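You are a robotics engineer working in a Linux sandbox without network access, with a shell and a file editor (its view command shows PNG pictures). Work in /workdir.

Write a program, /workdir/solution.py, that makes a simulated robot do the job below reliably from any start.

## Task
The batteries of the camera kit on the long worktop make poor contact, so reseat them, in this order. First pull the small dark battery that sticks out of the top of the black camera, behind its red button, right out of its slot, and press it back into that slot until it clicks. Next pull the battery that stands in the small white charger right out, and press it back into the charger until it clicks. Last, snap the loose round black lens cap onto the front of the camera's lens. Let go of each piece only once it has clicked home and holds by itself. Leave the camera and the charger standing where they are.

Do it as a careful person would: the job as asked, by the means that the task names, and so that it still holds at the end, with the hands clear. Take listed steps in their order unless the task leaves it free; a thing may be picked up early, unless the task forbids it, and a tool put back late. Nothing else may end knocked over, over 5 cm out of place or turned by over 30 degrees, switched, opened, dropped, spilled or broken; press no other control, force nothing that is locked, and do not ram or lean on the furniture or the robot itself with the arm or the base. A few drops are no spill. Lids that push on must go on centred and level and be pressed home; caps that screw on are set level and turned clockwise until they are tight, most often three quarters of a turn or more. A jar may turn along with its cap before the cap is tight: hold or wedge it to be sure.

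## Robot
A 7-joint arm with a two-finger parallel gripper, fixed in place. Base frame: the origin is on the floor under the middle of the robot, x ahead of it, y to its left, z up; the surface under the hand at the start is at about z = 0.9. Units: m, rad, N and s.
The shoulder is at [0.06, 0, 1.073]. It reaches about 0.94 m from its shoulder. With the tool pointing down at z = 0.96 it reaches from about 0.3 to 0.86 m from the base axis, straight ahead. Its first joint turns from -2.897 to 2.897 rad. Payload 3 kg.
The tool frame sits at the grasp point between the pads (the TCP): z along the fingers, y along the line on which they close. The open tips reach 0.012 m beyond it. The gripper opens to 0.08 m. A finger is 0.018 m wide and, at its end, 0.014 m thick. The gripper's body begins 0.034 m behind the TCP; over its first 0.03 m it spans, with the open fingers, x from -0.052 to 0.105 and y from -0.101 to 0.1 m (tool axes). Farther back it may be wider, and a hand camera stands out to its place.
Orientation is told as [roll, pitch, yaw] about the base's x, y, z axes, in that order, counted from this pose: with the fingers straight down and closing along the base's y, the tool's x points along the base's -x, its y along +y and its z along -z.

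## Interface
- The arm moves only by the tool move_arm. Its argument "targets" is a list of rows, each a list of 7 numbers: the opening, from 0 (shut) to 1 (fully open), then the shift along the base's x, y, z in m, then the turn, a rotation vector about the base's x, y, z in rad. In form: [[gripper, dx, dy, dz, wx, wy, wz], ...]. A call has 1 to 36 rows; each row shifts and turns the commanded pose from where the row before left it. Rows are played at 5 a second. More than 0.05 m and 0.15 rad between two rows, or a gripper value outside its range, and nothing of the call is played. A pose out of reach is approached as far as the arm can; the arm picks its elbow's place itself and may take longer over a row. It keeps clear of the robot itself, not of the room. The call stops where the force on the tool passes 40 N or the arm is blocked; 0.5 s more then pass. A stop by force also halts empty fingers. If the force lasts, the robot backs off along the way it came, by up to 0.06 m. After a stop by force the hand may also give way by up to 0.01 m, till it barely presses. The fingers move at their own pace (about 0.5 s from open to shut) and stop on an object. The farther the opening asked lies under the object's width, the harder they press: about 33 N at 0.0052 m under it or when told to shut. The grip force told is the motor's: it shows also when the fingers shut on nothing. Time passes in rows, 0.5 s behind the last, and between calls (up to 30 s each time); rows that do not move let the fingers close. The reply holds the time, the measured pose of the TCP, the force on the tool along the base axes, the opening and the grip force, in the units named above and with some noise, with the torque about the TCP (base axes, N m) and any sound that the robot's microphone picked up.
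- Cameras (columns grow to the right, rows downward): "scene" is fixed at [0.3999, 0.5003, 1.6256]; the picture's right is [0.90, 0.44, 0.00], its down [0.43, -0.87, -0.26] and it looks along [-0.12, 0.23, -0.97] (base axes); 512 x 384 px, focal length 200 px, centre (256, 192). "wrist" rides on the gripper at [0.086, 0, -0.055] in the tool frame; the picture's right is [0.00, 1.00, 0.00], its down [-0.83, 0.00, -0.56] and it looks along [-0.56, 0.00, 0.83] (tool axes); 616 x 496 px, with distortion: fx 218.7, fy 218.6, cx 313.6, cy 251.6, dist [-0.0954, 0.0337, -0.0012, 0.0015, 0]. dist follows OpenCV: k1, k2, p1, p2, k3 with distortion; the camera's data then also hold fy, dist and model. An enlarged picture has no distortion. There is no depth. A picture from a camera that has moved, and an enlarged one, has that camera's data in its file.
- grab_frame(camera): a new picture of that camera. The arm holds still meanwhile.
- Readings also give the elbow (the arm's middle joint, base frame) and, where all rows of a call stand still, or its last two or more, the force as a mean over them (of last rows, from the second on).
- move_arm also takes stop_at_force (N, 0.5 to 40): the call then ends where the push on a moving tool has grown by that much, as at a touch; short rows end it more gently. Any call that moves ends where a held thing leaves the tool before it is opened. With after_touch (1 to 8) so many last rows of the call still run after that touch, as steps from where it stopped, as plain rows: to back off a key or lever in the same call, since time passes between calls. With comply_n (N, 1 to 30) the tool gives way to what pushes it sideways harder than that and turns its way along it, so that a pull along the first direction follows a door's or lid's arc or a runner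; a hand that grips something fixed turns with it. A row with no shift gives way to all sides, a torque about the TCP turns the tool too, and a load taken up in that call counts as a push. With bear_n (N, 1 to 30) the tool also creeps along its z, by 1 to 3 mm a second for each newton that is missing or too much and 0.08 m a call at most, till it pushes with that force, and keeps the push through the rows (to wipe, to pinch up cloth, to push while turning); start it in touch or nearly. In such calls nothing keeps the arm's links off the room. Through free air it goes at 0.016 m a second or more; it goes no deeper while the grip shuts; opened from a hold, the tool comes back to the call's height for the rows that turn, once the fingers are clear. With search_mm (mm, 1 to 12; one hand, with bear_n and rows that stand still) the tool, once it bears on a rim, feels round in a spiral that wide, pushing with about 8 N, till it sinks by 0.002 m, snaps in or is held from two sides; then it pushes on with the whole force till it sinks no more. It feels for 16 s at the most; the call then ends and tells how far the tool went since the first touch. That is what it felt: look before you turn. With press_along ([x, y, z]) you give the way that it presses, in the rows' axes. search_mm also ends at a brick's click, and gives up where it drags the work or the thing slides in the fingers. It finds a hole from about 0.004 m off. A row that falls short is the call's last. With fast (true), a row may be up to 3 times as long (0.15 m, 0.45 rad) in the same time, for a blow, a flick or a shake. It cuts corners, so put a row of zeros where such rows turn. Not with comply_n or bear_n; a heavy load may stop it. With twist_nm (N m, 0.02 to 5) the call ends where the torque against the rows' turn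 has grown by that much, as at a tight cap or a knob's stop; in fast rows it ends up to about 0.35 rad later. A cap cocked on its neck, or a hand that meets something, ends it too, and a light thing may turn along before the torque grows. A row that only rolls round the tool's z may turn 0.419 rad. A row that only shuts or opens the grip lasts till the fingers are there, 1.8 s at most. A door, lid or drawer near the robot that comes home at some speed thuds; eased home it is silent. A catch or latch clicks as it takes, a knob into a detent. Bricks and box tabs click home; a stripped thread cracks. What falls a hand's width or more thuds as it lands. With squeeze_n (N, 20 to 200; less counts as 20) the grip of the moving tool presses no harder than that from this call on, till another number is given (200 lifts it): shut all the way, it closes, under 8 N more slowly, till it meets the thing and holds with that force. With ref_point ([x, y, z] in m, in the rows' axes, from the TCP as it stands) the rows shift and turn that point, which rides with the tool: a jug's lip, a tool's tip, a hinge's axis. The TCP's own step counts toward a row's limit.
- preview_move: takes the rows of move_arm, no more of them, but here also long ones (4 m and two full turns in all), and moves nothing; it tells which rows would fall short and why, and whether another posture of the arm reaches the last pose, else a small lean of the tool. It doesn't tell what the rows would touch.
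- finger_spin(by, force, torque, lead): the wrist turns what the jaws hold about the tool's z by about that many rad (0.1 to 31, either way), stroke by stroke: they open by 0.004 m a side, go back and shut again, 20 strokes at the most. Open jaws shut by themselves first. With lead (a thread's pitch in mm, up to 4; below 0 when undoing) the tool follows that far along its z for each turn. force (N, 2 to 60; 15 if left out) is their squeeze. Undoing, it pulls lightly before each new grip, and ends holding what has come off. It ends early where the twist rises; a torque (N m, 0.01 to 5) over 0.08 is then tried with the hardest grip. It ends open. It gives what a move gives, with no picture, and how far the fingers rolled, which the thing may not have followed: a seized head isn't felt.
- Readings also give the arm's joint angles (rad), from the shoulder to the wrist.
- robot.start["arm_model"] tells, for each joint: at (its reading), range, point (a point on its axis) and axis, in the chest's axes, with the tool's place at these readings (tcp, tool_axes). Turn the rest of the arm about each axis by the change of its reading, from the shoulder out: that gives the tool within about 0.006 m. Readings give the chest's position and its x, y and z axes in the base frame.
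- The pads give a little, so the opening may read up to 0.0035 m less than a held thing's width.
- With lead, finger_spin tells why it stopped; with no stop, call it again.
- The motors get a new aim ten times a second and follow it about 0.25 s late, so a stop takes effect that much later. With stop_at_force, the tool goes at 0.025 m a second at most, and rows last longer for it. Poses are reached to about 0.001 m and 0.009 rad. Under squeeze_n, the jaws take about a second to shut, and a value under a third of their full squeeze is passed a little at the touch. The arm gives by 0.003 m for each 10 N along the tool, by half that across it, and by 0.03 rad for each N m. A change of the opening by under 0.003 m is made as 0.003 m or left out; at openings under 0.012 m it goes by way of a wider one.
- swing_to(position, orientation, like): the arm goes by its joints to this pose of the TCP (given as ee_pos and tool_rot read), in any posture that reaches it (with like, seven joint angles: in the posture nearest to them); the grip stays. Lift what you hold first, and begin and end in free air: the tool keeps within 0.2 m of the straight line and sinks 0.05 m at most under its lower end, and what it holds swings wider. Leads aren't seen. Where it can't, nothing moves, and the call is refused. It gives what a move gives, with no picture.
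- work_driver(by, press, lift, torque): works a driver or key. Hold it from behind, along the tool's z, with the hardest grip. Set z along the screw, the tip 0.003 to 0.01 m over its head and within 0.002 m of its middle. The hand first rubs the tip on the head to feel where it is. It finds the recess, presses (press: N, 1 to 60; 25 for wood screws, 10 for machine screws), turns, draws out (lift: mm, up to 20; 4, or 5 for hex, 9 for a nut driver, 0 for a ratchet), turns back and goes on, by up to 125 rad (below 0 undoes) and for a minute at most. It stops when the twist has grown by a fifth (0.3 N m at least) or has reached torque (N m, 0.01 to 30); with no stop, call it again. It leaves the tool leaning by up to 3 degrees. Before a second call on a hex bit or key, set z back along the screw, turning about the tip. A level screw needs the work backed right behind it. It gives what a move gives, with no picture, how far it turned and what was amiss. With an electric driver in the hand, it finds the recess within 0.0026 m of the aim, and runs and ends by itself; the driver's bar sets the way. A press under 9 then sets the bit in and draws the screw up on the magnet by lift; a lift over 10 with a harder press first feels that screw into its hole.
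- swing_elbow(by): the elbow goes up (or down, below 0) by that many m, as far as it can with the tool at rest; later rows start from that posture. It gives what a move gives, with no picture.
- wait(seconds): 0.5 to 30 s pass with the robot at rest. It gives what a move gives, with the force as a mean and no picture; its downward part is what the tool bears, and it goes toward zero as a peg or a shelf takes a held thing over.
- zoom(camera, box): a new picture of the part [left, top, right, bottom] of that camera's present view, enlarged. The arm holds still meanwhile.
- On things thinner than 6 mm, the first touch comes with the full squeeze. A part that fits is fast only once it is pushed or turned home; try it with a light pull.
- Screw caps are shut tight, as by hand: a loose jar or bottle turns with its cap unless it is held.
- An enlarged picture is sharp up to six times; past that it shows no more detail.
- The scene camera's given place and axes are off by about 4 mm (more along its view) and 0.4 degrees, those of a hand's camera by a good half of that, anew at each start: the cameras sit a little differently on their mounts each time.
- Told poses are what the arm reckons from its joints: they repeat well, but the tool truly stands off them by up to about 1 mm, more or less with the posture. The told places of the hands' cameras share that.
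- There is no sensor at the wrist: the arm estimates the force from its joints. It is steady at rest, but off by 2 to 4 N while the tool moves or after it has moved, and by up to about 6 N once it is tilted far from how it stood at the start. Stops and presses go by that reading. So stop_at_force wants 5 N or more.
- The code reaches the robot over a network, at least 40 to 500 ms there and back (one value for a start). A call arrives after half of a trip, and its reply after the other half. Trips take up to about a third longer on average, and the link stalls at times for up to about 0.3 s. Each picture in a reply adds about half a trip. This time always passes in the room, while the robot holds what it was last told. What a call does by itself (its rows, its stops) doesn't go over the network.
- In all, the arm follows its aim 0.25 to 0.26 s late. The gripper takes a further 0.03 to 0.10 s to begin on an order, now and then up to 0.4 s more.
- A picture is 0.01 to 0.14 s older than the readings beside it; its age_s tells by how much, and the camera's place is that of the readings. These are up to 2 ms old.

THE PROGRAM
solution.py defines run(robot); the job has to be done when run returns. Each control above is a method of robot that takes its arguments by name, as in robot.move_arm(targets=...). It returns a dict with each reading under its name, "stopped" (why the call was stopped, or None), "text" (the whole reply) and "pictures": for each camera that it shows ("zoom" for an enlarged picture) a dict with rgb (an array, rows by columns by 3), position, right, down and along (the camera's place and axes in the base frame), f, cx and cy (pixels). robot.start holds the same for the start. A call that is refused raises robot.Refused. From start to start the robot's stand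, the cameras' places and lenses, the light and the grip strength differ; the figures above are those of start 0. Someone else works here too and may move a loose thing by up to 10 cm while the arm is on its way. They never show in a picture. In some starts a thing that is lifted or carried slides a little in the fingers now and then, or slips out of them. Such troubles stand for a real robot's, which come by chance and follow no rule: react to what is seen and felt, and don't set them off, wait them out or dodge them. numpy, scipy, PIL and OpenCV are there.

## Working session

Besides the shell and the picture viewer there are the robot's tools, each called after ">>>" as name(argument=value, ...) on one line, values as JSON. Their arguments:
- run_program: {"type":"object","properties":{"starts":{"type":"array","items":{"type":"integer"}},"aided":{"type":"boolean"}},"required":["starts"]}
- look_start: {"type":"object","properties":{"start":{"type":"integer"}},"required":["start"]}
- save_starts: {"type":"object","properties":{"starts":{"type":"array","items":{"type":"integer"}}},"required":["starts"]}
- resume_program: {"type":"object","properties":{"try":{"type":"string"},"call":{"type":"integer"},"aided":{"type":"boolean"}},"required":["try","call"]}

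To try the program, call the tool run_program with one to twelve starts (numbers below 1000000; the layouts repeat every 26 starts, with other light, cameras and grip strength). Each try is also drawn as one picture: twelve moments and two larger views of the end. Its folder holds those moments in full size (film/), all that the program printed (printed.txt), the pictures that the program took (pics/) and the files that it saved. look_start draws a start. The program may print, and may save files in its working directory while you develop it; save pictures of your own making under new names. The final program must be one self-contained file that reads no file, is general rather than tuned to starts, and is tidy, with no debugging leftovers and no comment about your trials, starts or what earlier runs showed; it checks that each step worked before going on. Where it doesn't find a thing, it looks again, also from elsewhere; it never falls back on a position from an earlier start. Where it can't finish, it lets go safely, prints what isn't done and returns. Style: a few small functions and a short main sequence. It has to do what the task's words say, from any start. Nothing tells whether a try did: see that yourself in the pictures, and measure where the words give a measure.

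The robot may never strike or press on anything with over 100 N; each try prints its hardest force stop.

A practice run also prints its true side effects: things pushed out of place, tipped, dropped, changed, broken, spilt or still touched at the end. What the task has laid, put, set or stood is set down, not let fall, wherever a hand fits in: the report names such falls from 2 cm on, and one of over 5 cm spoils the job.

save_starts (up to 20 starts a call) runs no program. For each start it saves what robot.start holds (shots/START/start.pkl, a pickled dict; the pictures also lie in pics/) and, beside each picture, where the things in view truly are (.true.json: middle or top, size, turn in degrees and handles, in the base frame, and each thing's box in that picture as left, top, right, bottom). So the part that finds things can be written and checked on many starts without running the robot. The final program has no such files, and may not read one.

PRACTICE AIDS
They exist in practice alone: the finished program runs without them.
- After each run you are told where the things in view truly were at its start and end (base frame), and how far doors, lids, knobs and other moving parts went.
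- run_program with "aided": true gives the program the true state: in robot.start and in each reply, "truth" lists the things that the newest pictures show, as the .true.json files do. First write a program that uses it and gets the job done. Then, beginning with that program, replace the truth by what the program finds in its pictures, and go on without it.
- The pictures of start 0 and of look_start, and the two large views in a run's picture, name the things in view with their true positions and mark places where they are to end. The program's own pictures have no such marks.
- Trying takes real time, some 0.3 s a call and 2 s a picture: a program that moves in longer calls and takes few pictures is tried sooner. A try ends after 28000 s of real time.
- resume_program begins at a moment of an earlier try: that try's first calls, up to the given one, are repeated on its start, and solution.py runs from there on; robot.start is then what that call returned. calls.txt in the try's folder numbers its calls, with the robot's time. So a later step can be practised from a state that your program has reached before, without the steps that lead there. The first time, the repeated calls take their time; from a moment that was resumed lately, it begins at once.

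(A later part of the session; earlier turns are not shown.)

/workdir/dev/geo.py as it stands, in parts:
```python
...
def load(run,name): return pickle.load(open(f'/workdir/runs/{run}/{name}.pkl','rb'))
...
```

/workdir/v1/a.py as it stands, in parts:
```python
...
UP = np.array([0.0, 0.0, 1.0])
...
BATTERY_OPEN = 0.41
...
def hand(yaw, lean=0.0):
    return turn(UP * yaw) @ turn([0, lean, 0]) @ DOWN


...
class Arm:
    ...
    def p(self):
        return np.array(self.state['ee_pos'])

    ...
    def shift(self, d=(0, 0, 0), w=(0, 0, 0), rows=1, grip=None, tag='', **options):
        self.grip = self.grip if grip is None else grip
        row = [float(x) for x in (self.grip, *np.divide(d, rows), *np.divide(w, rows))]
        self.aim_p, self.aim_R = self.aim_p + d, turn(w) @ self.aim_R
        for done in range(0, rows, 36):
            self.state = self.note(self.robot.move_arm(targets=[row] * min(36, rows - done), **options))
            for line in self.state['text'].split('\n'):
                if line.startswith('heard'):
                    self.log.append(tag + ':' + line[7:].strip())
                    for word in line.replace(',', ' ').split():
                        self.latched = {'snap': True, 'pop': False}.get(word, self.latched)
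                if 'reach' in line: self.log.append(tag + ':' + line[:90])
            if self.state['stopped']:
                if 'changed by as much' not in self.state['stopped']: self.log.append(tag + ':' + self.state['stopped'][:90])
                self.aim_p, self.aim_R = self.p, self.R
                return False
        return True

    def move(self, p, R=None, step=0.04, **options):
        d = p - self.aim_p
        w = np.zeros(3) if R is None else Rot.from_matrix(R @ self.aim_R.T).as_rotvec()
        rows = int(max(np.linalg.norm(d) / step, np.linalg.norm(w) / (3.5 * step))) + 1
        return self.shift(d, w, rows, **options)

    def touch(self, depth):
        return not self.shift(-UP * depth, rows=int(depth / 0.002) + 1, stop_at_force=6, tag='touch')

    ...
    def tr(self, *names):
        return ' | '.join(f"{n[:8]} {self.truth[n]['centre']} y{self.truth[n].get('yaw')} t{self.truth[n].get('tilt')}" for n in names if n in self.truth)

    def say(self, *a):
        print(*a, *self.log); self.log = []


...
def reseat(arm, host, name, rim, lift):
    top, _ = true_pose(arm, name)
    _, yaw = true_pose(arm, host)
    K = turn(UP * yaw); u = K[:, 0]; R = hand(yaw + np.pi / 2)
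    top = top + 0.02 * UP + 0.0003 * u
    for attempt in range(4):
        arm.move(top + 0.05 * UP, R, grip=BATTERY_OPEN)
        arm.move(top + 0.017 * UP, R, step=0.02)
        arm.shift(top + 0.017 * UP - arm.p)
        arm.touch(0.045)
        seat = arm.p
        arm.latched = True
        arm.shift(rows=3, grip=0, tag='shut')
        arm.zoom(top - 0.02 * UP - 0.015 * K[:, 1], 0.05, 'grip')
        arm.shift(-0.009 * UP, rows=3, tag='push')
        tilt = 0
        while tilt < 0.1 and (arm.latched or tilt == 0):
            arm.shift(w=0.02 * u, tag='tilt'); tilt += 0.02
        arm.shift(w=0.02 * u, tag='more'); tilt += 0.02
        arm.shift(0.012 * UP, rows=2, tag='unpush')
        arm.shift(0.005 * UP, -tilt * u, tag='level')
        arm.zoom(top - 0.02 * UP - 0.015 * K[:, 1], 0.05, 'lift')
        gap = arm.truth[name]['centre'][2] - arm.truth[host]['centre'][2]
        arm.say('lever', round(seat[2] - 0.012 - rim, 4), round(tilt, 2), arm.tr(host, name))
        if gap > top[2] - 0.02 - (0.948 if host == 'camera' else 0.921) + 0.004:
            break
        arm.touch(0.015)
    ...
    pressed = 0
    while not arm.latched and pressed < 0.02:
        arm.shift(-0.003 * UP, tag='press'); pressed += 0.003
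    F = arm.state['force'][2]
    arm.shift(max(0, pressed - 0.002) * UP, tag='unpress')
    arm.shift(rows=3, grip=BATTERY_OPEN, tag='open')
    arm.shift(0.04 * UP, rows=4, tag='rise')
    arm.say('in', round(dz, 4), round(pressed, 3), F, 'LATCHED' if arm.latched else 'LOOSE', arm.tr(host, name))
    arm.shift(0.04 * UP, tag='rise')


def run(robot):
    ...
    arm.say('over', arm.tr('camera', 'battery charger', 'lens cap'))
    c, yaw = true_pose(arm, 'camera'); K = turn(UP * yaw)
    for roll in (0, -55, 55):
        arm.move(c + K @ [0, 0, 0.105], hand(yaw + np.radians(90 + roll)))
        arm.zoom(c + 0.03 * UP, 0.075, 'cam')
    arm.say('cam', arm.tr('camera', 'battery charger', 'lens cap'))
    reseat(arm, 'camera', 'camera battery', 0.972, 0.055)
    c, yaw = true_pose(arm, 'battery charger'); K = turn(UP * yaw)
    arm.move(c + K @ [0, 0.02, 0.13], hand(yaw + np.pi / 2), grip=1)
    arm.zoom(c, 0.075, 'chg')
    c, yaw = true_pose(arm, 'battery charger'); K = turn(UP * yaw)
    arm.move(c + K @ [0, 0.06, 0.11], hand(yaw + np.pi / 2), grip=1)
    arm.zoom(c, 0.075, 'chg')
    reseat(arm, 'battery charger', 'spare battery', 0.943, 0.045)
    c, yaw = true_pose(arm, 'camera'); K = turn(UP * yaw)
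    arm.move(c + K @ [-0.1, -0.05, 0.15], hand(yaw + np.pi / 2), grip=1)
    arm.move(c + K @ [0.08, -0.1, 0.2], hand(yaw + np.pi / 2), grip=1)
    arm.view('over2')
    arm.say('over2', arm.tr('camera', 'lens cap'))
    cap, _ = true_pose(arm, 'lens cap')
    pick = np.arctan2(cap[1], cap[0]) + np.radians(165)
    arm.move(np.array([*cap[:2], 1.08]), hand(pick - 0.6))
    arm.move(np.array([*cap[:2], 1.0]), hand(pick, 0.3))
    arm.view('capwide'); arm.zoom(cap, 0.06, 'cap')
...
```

>>> run_program(starts=[1,2,3,4], aided=true)

```text
start 1: the program ran to its end; ended at 114 s after 94 calls; force stops 0; side effects: none; picture: runs/036_start1/film.png
truly, at the start (base frame, m): camera middle [0.676, -0.36, 0.948], turned -90.0 degrees; battery charger middle [0.726, -0.15, 0.921], turned -90.0 degrees; lens focus ring middle [0.632, -0.362, 0.937], turned to 0.0 degrees (shut 0.0, open 90.0); lens cap middle [0.5, -0.55, 0.905], turned -90.0 degrees; mode dial middle [0.687, -0.404, 0.978], turned to 0.0 degrees (shut 0.0, open 200.0); camera battery middle [0.699, -0.311, 0.962], turned -90.0 degrees
truly, at the end (base frame, m): camera middle [0.676, -0.362, 0.948], turned -89.0 degrees; battery charger middle [0.724, -0.149, 0.921], turned -90.0 degrees; lens focus ring middle [0.632, -0.365, 0.937], turned to 0.7 degrees (shut 0.0, open 90.0); shutter button middle [0.648, -0.31, 0.973], slid to -0.0 (shut 0.0, open 0.002); lens cap middle [0.61, -0.365, 0.937], turned 91.0 degrees; camera power button middle [0.671, -0.31, 0.973], slid to -0.0 (shut 0.0, open 0.002); mode dial middle [0.688, -0.405, 0.978], turned to 0.0 degrees (shut 0.0, open 200.0); camera battery middle [0.699, -0.312, 0.963], turned -89.0 degrees; spare battery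 middle [0.731, -0.149, 0.948], turned -90.0 degrees; top drawer middle [0.528, -0.418, 0.769], slid to 0.0 (shut 0.0, open 0.475); teaspoon middle [0.61, -0.63, 0.907], turned -80.0 degrees; battery charger cord middle [0.899, -0.168, 0.935]
truly, parts that move: lens focus ring turns from 0 (shut) to 90 (open) degrees: 0 at the start, 0 to 0.7 on the way, 0.7 at the end; mode dial turns from 0 (shut) to 200 (open) degrees: 0 at the start, 0 to 0 on the way, 0 at the end; top drawer slides from 0 (shut) to 475 (open) mm: 0 at the start, 0 to 0 on the way, 0 at the end; shutter button slides from 0 (shut) to 2 (open) mm: -0 at the start, -0 to -0 on the way, -0 at the end; camera power button slides from 0 (shut) to 2 (open) mm: -0 at the start, -0 to -0 on the way, -0 at the end; second drawer slides from 0 (shut) to 475 (open) mm: 0 at the start, 0 to 0 on the way, 0 at the end; kettle lid turns from 0 (shut) to 82 (open) degrees: -0 at the start, -0 to -0 on the way, -0 at the end; kettle switch turns from 0 (shut) to 14 (open) degrees: 0 at the start, 0 to 0 on the way, 0 at the end
start camera [0.676, -0.36, 0.948] y-90.0 t0 | battery  [0.726, -0.15, 0.921] y-90.0 t0 | lens cap [0.5, -0.55, 0.905] y-90.0 t0
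over camera [0.676, -0.36, 0.948] y-90.0 t0 | battery  [0.726, -0.15, 0.921] y-90.0 t0 | lens cap [0.5, -0.55, 0.905] y-90.0 t0
cam camera [0.676, -0.36, 0.948] y-90.0 t0 | battery  [0.726, -0.15, 0.921] y-90.0 t0 | lens cap [0.5, -0.55, 0.905] y-90.0 t0
lever -0.0001 0.04 camera [0.676, -0.36, 0.948] y-90.0 t0 | camera b [0.699, -0.31, 0.97] y-90.0 t2 tilt:pop more:snap unpush:pop
out [ 0.6988 -0.3117  1.0389] 0.0291 camera [0.676, -0.36, 0.948] y-90.0 t0 | camera b [0.699, -0.311, 1.017] y-90.0 t2
in 0.0015 0.012 20.8 LATCHED camera [0.677, -0.361, 0.948] y-89.0 t0 | camera b [0.7, -0.312, 0.963] y-89.0 t0 press:snap
lever 0.0001 0.08 battery  [0.726, -0.15, 0.921] y-90.0 t0 | spare ba [0.732, -0.149, 0.955] y-90.0 t3 shut:pop push:snap tilt:pop
out [ 0.7318 -0.1498  0.9995] 0.0296 battery  [0.726, -0.15, 0.921] y-90.0 t0 | spare ba [0.731, -0.149, 0.992] y-90.0 t3
in 0.0148 0.021 13.6 LOOSE battery  [0.724, -0.149, 0.921] y-90.0 t0 | spare ba [0.731, -0.149, 0.948] y-90.0 t0
over2 camera [0.677, -0.361, 0.948] y-89.0 t0 | lens cap [0.5, -0.55, 0.905] y-90.0 t0
capgrip [-1.73133291e-04 -1.17365628e-03  8.21292944e-05] 0.0574 lens cap [0.5, -0.551, 0.905] y-90.0 t0 [-0.473, 0.625, -0.408, 2.084, 0.147, -0.332, -2.918]
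front [ 3.6  1.1 -3. ] 90 90 [0.091, 0.024, -0.768, 2.145, 0.942, 0.588, -1.405]
low [ 3.   1.  -2.9] 90 90 [0.002  0.0515 0.001 ]
tap camera [0.689, -0.361, 0.948] y-89.0 t0 tap:snap
END True camera [0.676, -0.362, 0.948] y-89.0 t0 | lens cap [0.61, -0.365, 0.937] y91.0 t90

start 2: the program crashed; ended at 91 s after 80 calls; force stops 0; side effects: none; picture: runs/036_start2/film.png
truly, at the start (base frame, m): camera middle [0.31, 0.726, 0.948], turned 0.0 degrees; battery charger middle [0.1, 0.776, 0.921], turned 0.0 degrees; lens focus ring middle [0.312, 0.682, 0.937], turned to 0.0 degrees (shut 0.0, open 90.0); shutter button middle [0.258, 0.699, 0.973], slid to -0.0 (shut 0.0, open 0.002)
truly, at the end (base frame, m): camera middle [0.312, 0.728, 0.948], turned 1.0 degrees; battery charger middle [0.1, 0.776, 0.921], turned 0.0 degrees; lens focus ring middle [0.315, 0.684, 0.937], turned to 0.0 degrees (shut 0.0, open 90.0); camera power button middle [0.26, 0.722, 0.973], slid to -0.0 (shut 0.0, open 0.002); shutter button middle [0.261, 0.699, 0.973], slid to -0.0 (shut 0.0, open 0.002); spare battery middle [0.1, 0.782, 0.947], turned 0.0 degrees; camera battery middle [0.263, 0.75, 0.963], turned 1.0 degrees; mode dial middle [0.356, 0.74, 0.978], turned to 0.0 degrees (shut 0.0, open 200.0); battery charger cord middle [0.119, 0.95, 0.935]; top drawer middle [0.368, 0.578, 0.769], slid to 0.0 (shut 0.0, open 0.475); tea towel middle [-0.202, 0.79, 0.903], its own corners [[-0.316, 0.623, 0.901], [-0.311, 0.625, 0.903], [-0.312, 0.632, 0.904], [-0.312, 0.636, 0.906]], 27% lying open; lens cap middle [0.5, 0.55, 0.905], turned 0.0 degrees; jar of chickpeas middle [0.214, 0.999, 1.342], turned 17.0 degrees; jar of corn flakes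 middle [0.102, 0.999, 1.342], turned 9.0 degrees; kitchen roll middle [-0.148, 0.993, 1.181], turned 0.0 degrees
truly, parts that move: lens focus ring turns from 0 (shut) to 90 (open) degrees: 0 at the start, 0 to 0 on the way, 0 at the end; shutter button slides from 0 (shut) to 2 (open) mm: -0 at the start, -0 to -0 on the way, -0 at the end; mode dial turns from 0 (shut) to 200 (open) degrees: 0 at the start, 0 to 0 on the way, 0 at the end; top drawer slides from 0 (shut) to 475 (open) mm: 0 at the start, 0 to 0 on the way, 0 at the end; camera power button slides from 0 (shut) to 2 (open) mm: -0 at the start, -0 to -0 on the way, -0 at the end; second drawer slides from 0 (shut) to 475 (open) mm: 0 at the start, 0 to 0 on the way, 0 at the end
start camera [0.31, 0.726, 0.948] y0.0 t0 | battery  [0.1, 0.776, 0.921] y0.0 t0
over camera [0.31, 0.726, 0.948] y0.0 t0 | battery  [0.1, 0.776, 0.921] y0.0 t0 | lens cap [0.5, 0.55, 0.905] y0.0 t0
cam camera [0.31, 0.726, 0.948] y0.0 t0 | battery  [0.1, 0.776, 0.921] y0.0 t0 | lens cap [0.5, 0.55, 0.905] y0.0 t0
lever 0.0028 0.12 camera [0.31, 0.723, 0.958] y0.0 t6 | camera b [0.261, 0.748, 0.97] y0.0 t6
lever 0.0106 0.12 camera [0.31, 0.726, 0.948] y1.0 t0 | camera b [0.26, 0.749, 0.962] y1.0 t0
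lever 0.0005 0.08 camera [0.31, 0.726, 0.948] y1.0 t0 | camera b [0.261, 0.749, 0.97] y0.0 t2 shut:pop push:snap tilt:pop
out [0.2603 0.7492 1.0395] 0.0289 camera [0.31, 0.725, 0.948] y1.0 t0 | camera b [0.26, 0.748, 1.017] y0.0 t2
in 0.0012 0.012 17.7 LATCHED camera [0.312, 0.728, 0.948] y1.0 t0 | camera b [0.263, 0.75, 0.963] y1.0 t0 press:snap
Traceback (most recent call last):
  File "solution.py", line 188, in run
    reseat(arm, 'battery charger', 'spare battery', 0.943, 0.045)
    ~~~~~~^^^^^^^^^^^^^^^^^^^^^^^^^^^^^^^^^^^^^^^^^^^^^^^^^^^^^^^
  File "solution.py", line 129, in reseat
    arm.shift(top + 0.017 * UP - arm.p)
    ~~~~~~~~~^^^^^^^^^^^^^^^^^^^^^^^^^^
  File "solution.py", line 69, in shift
    self.state = self.note(self.robot.move_arm(targets=[row] * min(36, rows - done), **options))
                           ~~~~~~~~~~~~~~~~~~~^^^^^^^^^^^^^^^^^^^^^^^^^^^^^^^^^^^^^^^^^^^^^^^^^
Refused: row 1 steps farther than a row can; nothing moved

start 3: the program ran to its end; ended at 119 s after 92 calls; force stops 0; side effects: none; picture: runs/036_start3/film.png
truly, at the start (base frame, m): camera middle [0.31, 0.676, 0.948], turned 0.0 degrees; battery charger middle [0.1, 0.726, 0.921], turned 0.0 degrees; lens focus ring middle [0.312, 0.632, 0.937], turned to 0.0 degrees (shut 0.0, open 90.0); shutter button middle [0.258, 0.649, 0.973], slid to -0.0 (shut 0.0, open 0.002); camera power button middle [0.258, 0.672, 0.973], slid to -0.0 (shut 0.0, open 0.002); mode dial middle [0.354, 0.687, 0.978], turned to 0.0 degrees (shut 0.0, open 200.0); camera battery middle [0.261, 0.699, 0.962], turned 0.0 degrees; lens cap middle [0.5, 0.5, 0.905], turned 0.0 degrees
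truly, at the end (base frame, m): camera middle [0.311, 0.676, 0.948], turned 0.0 degrees; battery charger middle [0.101, 0.726, 0.921], turned 0.0 degrees; lens focus ring middle [0.313, 0.632, 0.937], turned to -0.0 degrees (shut 0.0, open 90.0); shutter button middle [0.259, 0.649, 0.973], slid to -0.0 (shut 0.0, open 0.002); lens cap middle [0.313, 0.61, 0.937], turned 180.0 degrees; camera power button middle [0.259, 0.672, 0.973], slid to -0.0 (shut 0.0, open 0.002); mode dial middle [0.355, 0.687, 0.978], turned to 0.0 degrees (shut 0.0, open 200.0); camera battery middle [0.262, 0.7, 0.963], turned -1.0 degrees; spare battery middle [0.101, 0.732, 0.948], turned 0.0 degrees; top drawer middle [0.368, 0.528, 0.769], slid to 0.0 (shut 0.0, open 0.475); teaspoon middle [0.58, 0.61, 0.907], turned 10.0 degrees; battery charger cord middle [0.119, 0.9, 0.935]
truly, parts that move: lens focus ring turns from 0 (shut) to 90 (open) degrees: 0 at the start, 0 to 0.5 on the way, -0 at the end; shutter button slides from 0 (shut) to 2 (open) mm: -0 at the start, -0 to -0 on the way, -0 at the end; camera power button slides from 0 (shut) to 2 (open) mm: -0 at the start, -0 to -0 on the way, -0 at the end; mode dial turns from 0 (shut) to 200 (open) degrees: 0 at the start, 0 to 0 on the way, 0 at the end; top drawer slides from 0 (shut) to 475 (open) mm: 0 at the start, 0 to 0 on the way, 0 at the end; second drawer slides from 0 (shut) to 475 (open) mm: 0 at the start, 0 to 0 on the way, 0 at the end; kettle lid turns from 0 (shut) to 82 (open) degrees: -0 at the start, -0 to -0 on the way, -0 at the end; third drawer slides from 0 (shut) to 475 (open) mm: 0 at the start, 0 to 0 on the way, 0 at the end
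start camera [0.31, 0.676, 0.948] y0.0 t0 | battery  [0.1, 0.726, 0.921] y0.0 t0 | lens cap [0.5, 0.5, 0.905] y0.0 t0
over camera [0.31, 0.676, 0.948] y0.0 t0 | battery  [0.1, 0.726, 0.921] y0.0 t0 | lens cap [0.5, 0.5, 0.905] y0.0 t0
cam camera [0.31, 0.676, 0.948] y0.0 t0 | battery  [0.1, 0.726, 0.921] y0.0 t0 | lens cap [0.5, 0.5, 0.905] y0.0 t0
lever 0.0004 0.08 camera [0.31, 0.676, 0.948] y0.0 t0 | camera b [0.261, 0.699, 0.971] y0.0 t2 shut:pop push:snap tilt:pop
out [0.2608 0.6988 1.0387] 0.0291 camera [0.31, 0.676, 0.948] y0.0 t0 | camera b [0.261, 0.699, 1.017] y0.0 t2
in 0.001 0.012 17.8 LATCHED camera [0.311, 0.676, 0.948] y0.0 t0 | camera b [0.262, 0.7, 0.963] y0.0 t0 press:snap
lever 0.0003 0.08 battery  [0.1, 0.726, 0.921] y0.0 t0 | spare ba [0.1, 0.732, 0.955] y0.0 t1 tilt:pop
out [0.1003 0.7319 1.0006] 0.0294 battery  [0.1, 0.726, 0.921] y0.0 t0 | spare ba [0.1, 0.732, 0.992] y0.0 t1
in 0.0012 0.009 14.2 LATCHED battery  [0.101, 0.726, 0.922] y0.0 t0 | spare ba [0.101, 0.732, 0.948] y0.0 t0 press:snap rise:stopped in row 3: the held thing left the tool; the commanded pose is now the measured one
over2 camera [0.311, 0.676, 0.948] y0.0 t0 | lens cap [0.5, 0.5, 0.905] y0.0 t0
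capgrip [ 5.07630639e-04  1.47781224e-04 -1.78707056e-05] 0.0572 lens cap [0.5, 0.5, 0.905] y0.0 t0 [1.269, 0.52, -0.525, 1.902, -2.08, 0.038, -0.688]
front [ 3.2  0.3 -2.7] 90 91 [1.22, -0.014, -0.058, 2.225, 0.869, 0.356, -1.155]
low [ 2.9 -0.2 -2.9] 90 90 [0.     0.0505 0.0011]
tap camera [0.312, 0.686, 0.948] y0.0 t0 tap:snap
END True camera [0.311, 0.676, 0.948] y0.0 t0 | lens cap [0.313, 0.61, 0.937] y180.0 t90

start 4: the program ran to its end; ended at 123 s after 108 calls; force stops 0; side effects: none; picture: runs/036_start4/film.png
truly, at the start (base frame, m): camera middle [0.36, 0.626, 0.948], turned 0.0 degrees; battery charger middle [0.15, 0.676, 0.921], turned 0.0 degrees; lens focus ring middle [0.362, 0.582, 0.937], turned to 0.0 degrees (shut 0.0, open 90.0); tea towel middle [-0.152, 0.69, 0.903], its own corners [[-0.266, 0.523, 0.901], [-0.261, 0.525, 0.903], [-0.262, 0.532, 0.904], [-0.262, 0.536, 0.906]], 27% lying open; kitchen roll middle [-0.098, 0.893, 1.181], turned 0.0 degrees; spare battery middle [0.15, 0.682, 0.947], turned 0.0 degrees; side plate middle [-0.39, 0.65, 0.91], turned 0.0 degrees; jar of kidney beans middle [-0.072, 0.899, 1.342], turned -7.0 degrees
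truly, at the end (base frame, m): camera middle [0.361, 0.627, 0.948], turned 2.0 degrees; battery charger middle [0.151, 0.674, 0.921], turned 0.0 degrees; lens focus ring middle [0.365, 0.583, 0.937], turned to 0.7 degrees (shut 0.0, open 90.0); shutter button middle [0.31, 0.598, 0.973], slid to -0.0 (shut 0.0, open 0.002); lens cap middle [0.366, 0.561, 0.937], turned -178.0 degrees; camera power button middle [0.309, 0.621, 0.973], slid to -0.0 (shut 0.0, open 0.002); mode dial middle [0.405, 0.64, 0.978], turned to 0.0 degrees (shut 0.0, open 200.0); camera battery middle [0.311, 0.649, 0.963], turned 1.0 degrees; spare battery middle [0.151, 0.68, 0.948], turned 0.0 degrees; teaspoon middle [0.63, 0.56, 0.907], turned 10.0 degrees; battery charger cord middle [0.169, 0.848, 0.935]
truly, parts that move: lens focus ring turns from 0 (shut) to 90 (open) degrees: 0 at the start, 0 to 0.7 on the way, 0.7 at the end; mode dial turns from 0 (shut) to 200 (open) degrees: 0 at the start, 0 to 0 on the way, 0 at the end; shutter button slides from 0 (shut) to 2 (open) mm: -0 at the start, -0 to -0 on the way, -0 at the end; camera power button slides from 0 (shut) to 2 (open) mm: -0 at the start, -0 to -0 on the way, -0 at the end; kettle lid turns from 0 (shut) to 82 (open) degrees: -0 at the start, -0 to -0 on the way, -0 at the end; kettle switch turns from 0 (shut) to 14 (open) degrees: 0 at the start, 0 to 0 on the way, 0 at the end
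start camera [0.36, 0.626, 0.948] y0.0 t0 | battery  [0.15, 0.676, 0.921] y0.0 t0
over camera [0.36, 0.626, 0.948] y0.0 t0 | battery  [0.15, 0.676, 0.921] y0.0 t0 | lens cap [0.55, 0.45, 0.905] y0.0 t0
cam camera [0.36, 0.626, 0.948] y0.0 t0 | battery  [0.15, 0.676, 0.921] y0.0 t0 | lens cap [0.55, 0.45, 0.905] y0.0 t0
lever 0.0002 0.08 camera [0.361, 0.626, 0.948] y0.0 t0 | camera b [0.312, 0.649, 0.97] y0.0 t2 shut:pop push:snap tilt:pop
out [0.3099 0.6495 1.0392] 0.029 camera [0.361, 0.626, 0.948] y0.0 t0 | camera b [0.31, 0.65, 1.017] y0.0 t2
in 0.0011 0.012 20.8 LATCHED camera [0.361, 0.626, 0.948] y2.0 t0 | camera b [0.312, 0.649, 0.963] y1.0 t0 press:snap
lever 0.0002 0.06 battery  [0.15, 0.674, 0.929] y0.0 t2 | spare ba [0.151, 0.682, 0.956] y0.0 t2 tilt:pop more:snap
lever 0.0004 0.06 battery  [0.151, 0.674, 0.921] y0.0 t0 | spare ba [0.151, 0.68, 0.956] y0.0 t1 shut:pop push:snap tilt:pop
out [0.1502 0.6825 1.0003] 0.0295 battery  [0.151, 0.674, 0.921] y0.0 t0 | spare ba [0.151, 0.68, 0.993] y0.0 t1
in 0.0008 0.012 19.3 LOOSE battery  [0.151, 0.674, 0.921] y0.0 t0 | spare ba [0.151, 0.68, 0.948] y0.0 t0 press:snap unpress:pop
over2 camera [0.361, 0.626, 0.948] y2.0 t0 | lens cap [0.55, 0.45, 0.905] y0.0 t0
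capgrip [-6.07546391e-05 -1.30892241e-03  8.21292944e-05] 0.0574 lens cap [0.551, 0.449, 0.905] y0.0 t0 [0.565, 0.443, 0.129, 1.981, -2.009, 0.25, -0.99]
front [ 3.2  1.1 -3.6] 90 90 [0.454, -0.07, 0.541, 2.239, 0.96, 0.529, -1.351]
low [ 3.8  0.4 -3.7] 90 90 [0.0001 0.0516 0.001 ]
tap camera [0.36, 0.637, 0.948] y2.0 t0 tap:snap
END True camera [0.361, 0.627, 0.948] y2.0 t0 | lens cap [0.366, 0.561, 0.937] y-178.0 t90
```

```bash
cd /workdir; tail -12 runs/036_start2/calls.txt; ls runs/036_start2/*.pkl | wc -l; python3 - <<'EOF'
import pickle,glob,numpy as np
from scipy.spatial.transform import Rotation as Rot
for f in sorted(glob.glob('/workdir/runs/036_start2/*.pkl'))[5:]:
    d=pickle.load(open(f,'rb')); print(f[-14:],d['p'],np.round(Rot.from_matrix(d['R']@np.diag([-1,1,-1.])).as_euler('xyz'),3),d['opening'],{k[:9]:d['truth'][k]['centre'] for k in d['truth'] if 'batt' in k and 'cord' not in k and 'plug' not in k})
EOF
```

```text
68 79.6 s move_arm
69 80.4 s move_arm
70 81.3 s move_arm
71 83.0 s move_arm
72 84.5 s move_arm
73 85.5 s move_arm
74 87.0 s move_arm
75 87.2 s zoom
76 88.1 s move_arm
77 88.3 s zoom
78 89.8 s move_arm
79 90.9 s move_arm
15
t2/006_cam.pkl [0.3108 0.7259 1.0539] [-5.000e-03  2.000e-03  2.536e+00] 0.08 {'battery c': [0.1, 0.776, 0.921], 'camera ba': [0.261, 0.749, 0.962], 'spare bat': [0.1, 0.782, 0.947]}
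2/007_grip.pkl [0.261  0.7497 0.9868] [-0.002  0.     1.571] 0.0289 {'battery c': [0.1, 0.776, 0.921], 'camera ba': [0.261, 0.75, 0.962], 'spare bat': [0.1, 0.782, 0.947]}
2/008_lift.pkl [0.2617 0.7495 0.9943] [0.005 0.    1.571] 0.0289 {'battery c': [0.1, 0.776, 0.921], 'camera ba': [0.261, 0.748, 0.97], 'spare bat': [0.1, 0.782, 0.947]}
2/009_grip.pkl [0.2612 0.7492 0.995 ] [-0.002 -0.002  1.571] 0.0 {'battery c': [0.1, 0.776, 0.921], 'camera ba': [0.26, 0.748, 0.962], 'spare bat': [0.1, 0.782, 0.947]}
2/010_lift.pkl [0.2606 0.7492 1.002 ] [ 5.000e-03 -1.000e-03  1.569e+00] 0.0 {'battery c': [0.1, 0.776, 0.921], 'camera ba': [0.26, 0.749, 0.962], 'spare bat': [0.1, 0.782, 0.947]}
2/011_grip.pkl [0.2612 0.7493 0.9855] [0.    0.002 1.576] 0.0289 {'battery c': [0.1, 0.776, 0.921], 'camera ba': [0.261, 0.749, 0.963], 'spare bat': [0.1, 0.782, 0.947]}
2/012_lift.pkl [0.2614 0.7496 0.9926] [0.002 0.003 1.576] 0.0289 {'battery c': [0.1, 0.776, 0.921], 'camera ba': [0.261, 0.749, 0.97], 'spare bat': [0.1, 0.782, 0.947]}
t2/013_out.pkl [0.2603 0.7492 1.0395] [0.002 0.003 1.576] 0.0289 {'battery c': [0.1, 0.776, 0.921], 'camera ba': [0.26, 0.748, 1.017], 'spare bat': [0.1, 0.782, 0.947]}
t2/014_chg.pkl [0.1634 0.7757 1.0551] [-0.004 -0.002  1.574] 0.08 {'battery c': [0.1, 0.776, 0.921], 'camera ba': [0.263, 0.75, 0.963], 'spare bat': [0.1, 0.782, 0.947]}
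t2/015_chg.pkl [0.1638 0.7758 1.0539] [-0.004 -0.002  1.574] 0.08 {'battery c': [0.1, 0.776, 0.921], 'camera ba': [0.263, 0.75, 0.963], 'spare bat': [0.1, 0.782, 0.947]}
```

View /workdir/runs/036_start2/film.png

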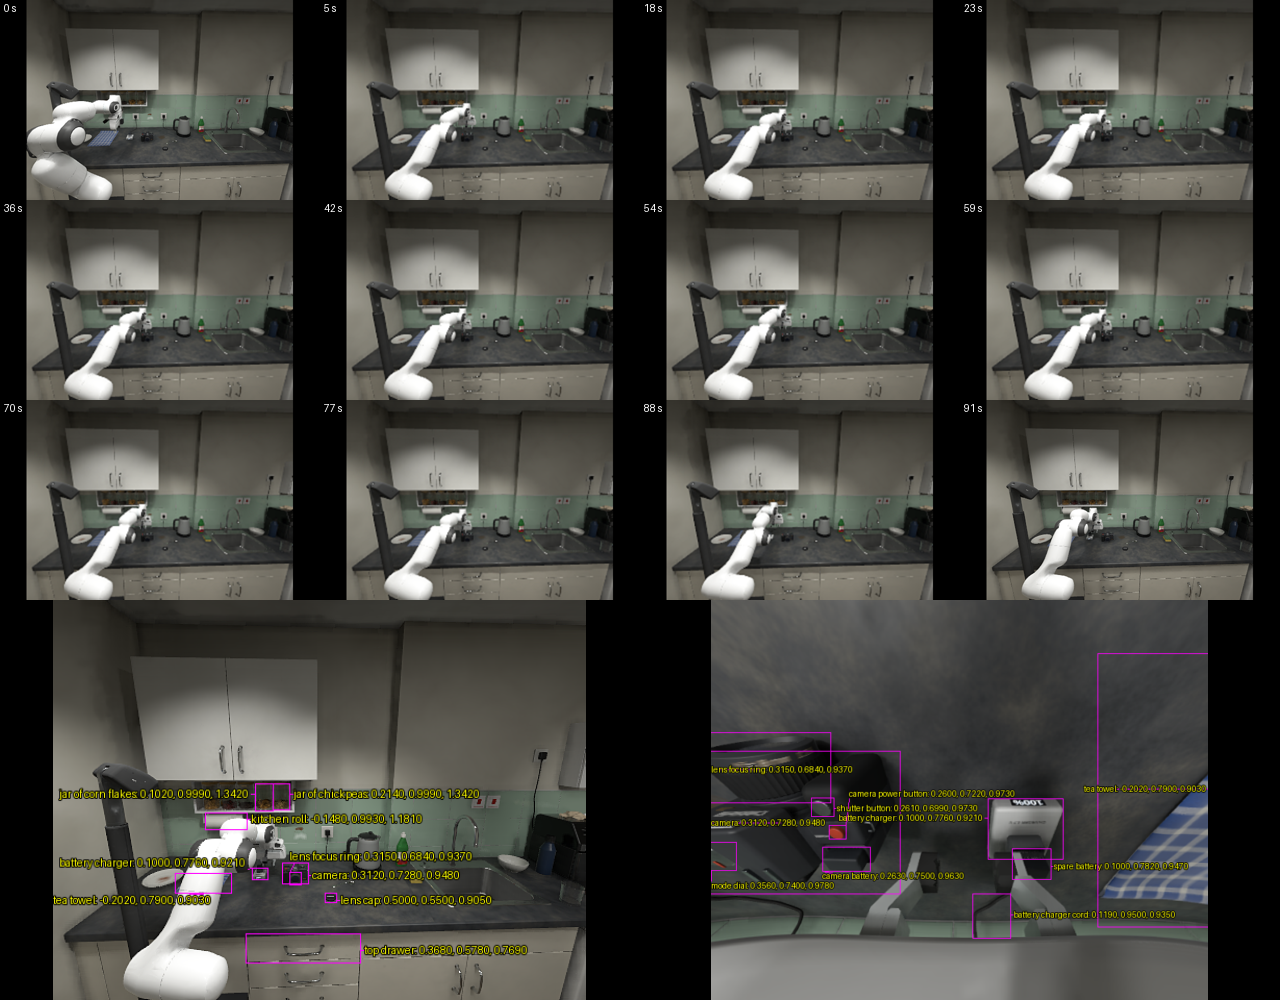

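```bash
cd /workdir; sed '/^def run/,$d' v1/a.py > solution.py; cat >> solution.py <<'EOF'
def run(robot):
    arm=Arm(robot); print(arm.p, arm.state['joint angles'])
    for P in ([0.1,0.796,1.051],[0.1,0.796,1.051],[0.1,0.782,1.0],[0.1,0.836,1.03]):
        arm.aim_p=arm.p
        arm.move(np.array(P),hand(np.pi/2),grip=1); print(arm.p,arm.state['joint angles'],[l for l in arm.state['text'].split('\n') if not l.startswith(('clock','ee_pos','tool_rot','force:','moment','opening','grasp_force','joint angles','elbow','chest'))])
EOF
```

```text
(no output)
```

>>> resume_program(try="036_start2", call=73, aided=false)

```text
start 2: the program ran to its end; ended at 91 s after 5 calls; force stops 0; side effects: none; picture: runs/037_start2/film.png
truly, at the start (base frame, m): camera middle [0.31, 0.726, 0.948], turned 0.0 degrees; battery charger middle [0.1, 0.776, 0.921], turned 0.0 degrees; lens focus ring middle [0.312, 0.682, 0.937], turned to 0.0 degrees (shut 0.0, open 90.0); shutter button middle [0.258, 0.699, 0.973], slid to -0.0 (shut 0.0, open 0.002)
truly, at the end (base frame, m): camera middle [0.312, 0.728, 0.948], turned 1.0 degrees; battery charger middle [0.1, 0.776, 0.921], turned 0.0 degrees; lens focus ring middle [0.315, 0.684, 0.937], turned to 0.0 degrees (shut 0.0, open 90.0); spare battery middle [0.1, 0.782, 0.947], turned 0.0 degrees; camera battery middle [0.263, 0.75, 0.963], turned 1.0 degrees; battery charger cord middle [0.119, 0.95, 0.935]; camera power button middle [0.26, 0.722, 0.973], slid to -0.0 (shut 0.0, open 0.002); tea towel middle [-0.202, 0.79, 0.903], its own corners [[-0.316, 0.623, 0.901], [-0.311, 0.625, 0.903], [-0.312, 0.632, 0.904], [-0.312, 0.636, 0.906]], 27% lying open; kitchen roll middle [-0.148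, 0.993, 1.181], turned 0.0 degrees; jar of corn flakes middle [0.102, 0.999, 1.342], turned 9.0 degrees; jar of coffee beans middle [-0.01, 0.999, 1.342], turned 1.0 degrees; jar of chickpeas middle [0.214, 0.999, 1.342], turned 17.0 degrees; top drawer middle [0.368, 0.578, 0.769], slid to 0.0 (shut 0.0, open 0.475); jar of kidney beans middle [-0.122, 0.999, 1.342], turned -7.0 degrees
truly, parts that move: lens focus ring turns from 0 (shut) to 90 (open) degrees: 0 at the start, 0 to 0 on the way, 0 at the end; shutter button slides from 0 (shut) to 2 (open) mm: -0 at the start, -0 to -0 on the way, -0 at the end; mode dial turns from 0 (shut) to 200 (open) degrees: 0 at the start, 0 to 0 on the way, 0 at the end; top drawer slides from 0 (shut) to 475 (open) mm: 0 at the start, 0 to 0 on the way, 0 at the end; second drawer slides from 0 (shut) to 475 (open) mm: 0 at the start, 0 to 0 on the way, 0 at the end; camera power button slides from 0 (shut) to 2 (open) mm: -0 at the start, -0 to -0 on the way, -0 at the end
[0.2614 0.7501 1.0631] [1.243, 0.944, 0.173, 0.642, -0.14, 1.562, -0.23]
[0.1759 0.7733 1.0567] [1.379, 1.056, 0.159, 0.457, -0.138, 1.632, -0.124] ['out of reach, approached as far as the arm can: row 3 (row 3: the arm is stretched; short by 0.011 m and 0.0 rad)', "joints allow a turn about the tool's z of: [2.269, -3.491]"]
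[0.1649 0.7751 1.0555] [1.391, 1.054, 0.161, 0.463, -0.14, 1.628, -0.11] ['out of reach, approached as far as the arm can: row 1 (row 1: the arm is stretched; short by 0.029 m and 0.0 rad)', "joints allow a turn about the tool's z of: [2.269, -3.491]"]
[0.1003 0.7815 1.0001] [1.494, 0.923, 0.051, 0.836, -0.042, 1.382, -0.04] ["joints allow a turn about the tool's z of: [2.269, -3.665]"]
[0.1004 0.793  1.0059] [1.508, 1.14, 0.044, 0.433, -0.04, 1.569, -0.045] ['out of reach, approached as far as the arm can: row 1 (row 1: the arm is stretched; short by 0.019 m and 0.0 rad)', "joints allow a turn about the tool's z of: [2.094, -3.665]"]
```

```bash
cd /workdir; python3 - <<'EOF'
s=open('v1/a.py').read()
s=s.replace("""            if self.state['stopped']:
""","""            if self.state['stopped'] or 'out of reach' in self.state['text']:
""").replace("if 'changed by as much' not in self.state['stopped']:","if self.state['stopped'] and 'changed by as much' not in self.state['stopped']:")
s=s.replace("print(*a, *self.log); self.log = []","print(*a, *self.log, file=open('log.txt', 'a')); self.log = []")
s=s.replace("""        arm.touch(0.045)
        seat = arm.p
""","""        arm.touch(0.045)
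        seat = arm.p
        if seat[2] - 0.012 - rim > 0.0018:
            arm.say('high', seat, arm.tr(host, name)); top[:2] -= 0.0008 * u[:2]
            continue
""")
s=s.replace("""    arm.touch(0.045)
    dz = arm.p[2] - seat[2]
    pressed = 0
    while not arm.latched and pressed < 0.02:
        arm.shift(-0.003 * UP, tag='press'); pressed += 0.003
    F = arm.state['force'][2]
    arm.shift(max(0, pressed - 0.002) * UP, tag='unpress')
    arm.shift(rows=3, grip=BATTERY_OPEN, tag='open')
    arm.shift(0.04 * UP, rows=4, tag='rise')
""","""    for dv in (0.0015, 0.0015, -0.006, 0.009, 0):
        arm.touch(0.045)
        dz = arm.p[2] - seat[2]
        if dz < 0.011: break
        arm.say('rim', arm.p - seat, arm.tr(host, name)); arm.shift(0.003 * UP); arm.shift(dv * K[:, 1])
    pressed = 0
    while not arm.latched and pressed < 0.03 and arm.state['force'][2] < 28:
        arm.shift(-0.003 * UP, tag='press'); pressed += 0.003
    F = arm.state['force'][2]
    arm.shift(rows=3, grip=BATTERY_OPEN + (0.02 if host == 'camera' else 0.15), tag='open')
    arm.shift(pressed * UP, rows=2, tag='unpress')
    arm.move(seat + 0.04 * UP, step=0.012, tag='rise')
""").replace("    arm.shift(0.04 * UP, tag='rise')\n\n","    arm.move(np.array([*seat[:2], 1.025]), tag='rise')\n\n")
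s=s.replace("arm.move(c + K @ [0, 0.02, 0.13], hand(yaw + np.pi / 2), grip=1)","arm.move(c + K @ [0, -0.03, 0.105], hand(yaw + np.pi / 2), grip=1)")
s=s.replace("arm.move(c + K @ [0, 0.06, 0.11], hand(yaw + np.pi / 2), grip=1)","arm.move(c + K @ [0, 0.006, 0.09], hand(yaw + np.pi / 2), grip=1)")
s=s.replace("arm.move(top + 0.05 * UP, R, grip=BATTERY_OPEN)","arm.move(top + 0.035 * UP, R, grip=BATTERY_OPEN)")
s=s.replace("arm.move(c + K @ [-0.1, -0.05, 0.15], hand(yaw + np.pi / 2), grip=1)","arm.move(c + K @ [-0.17, -0.05, 0.1], hand(yaw + np.pi / 2), grip=1)")
open('v1/a.py','w').write(s)
EOF
cp v1/a.py solution.py
```

```text
(no output)
```

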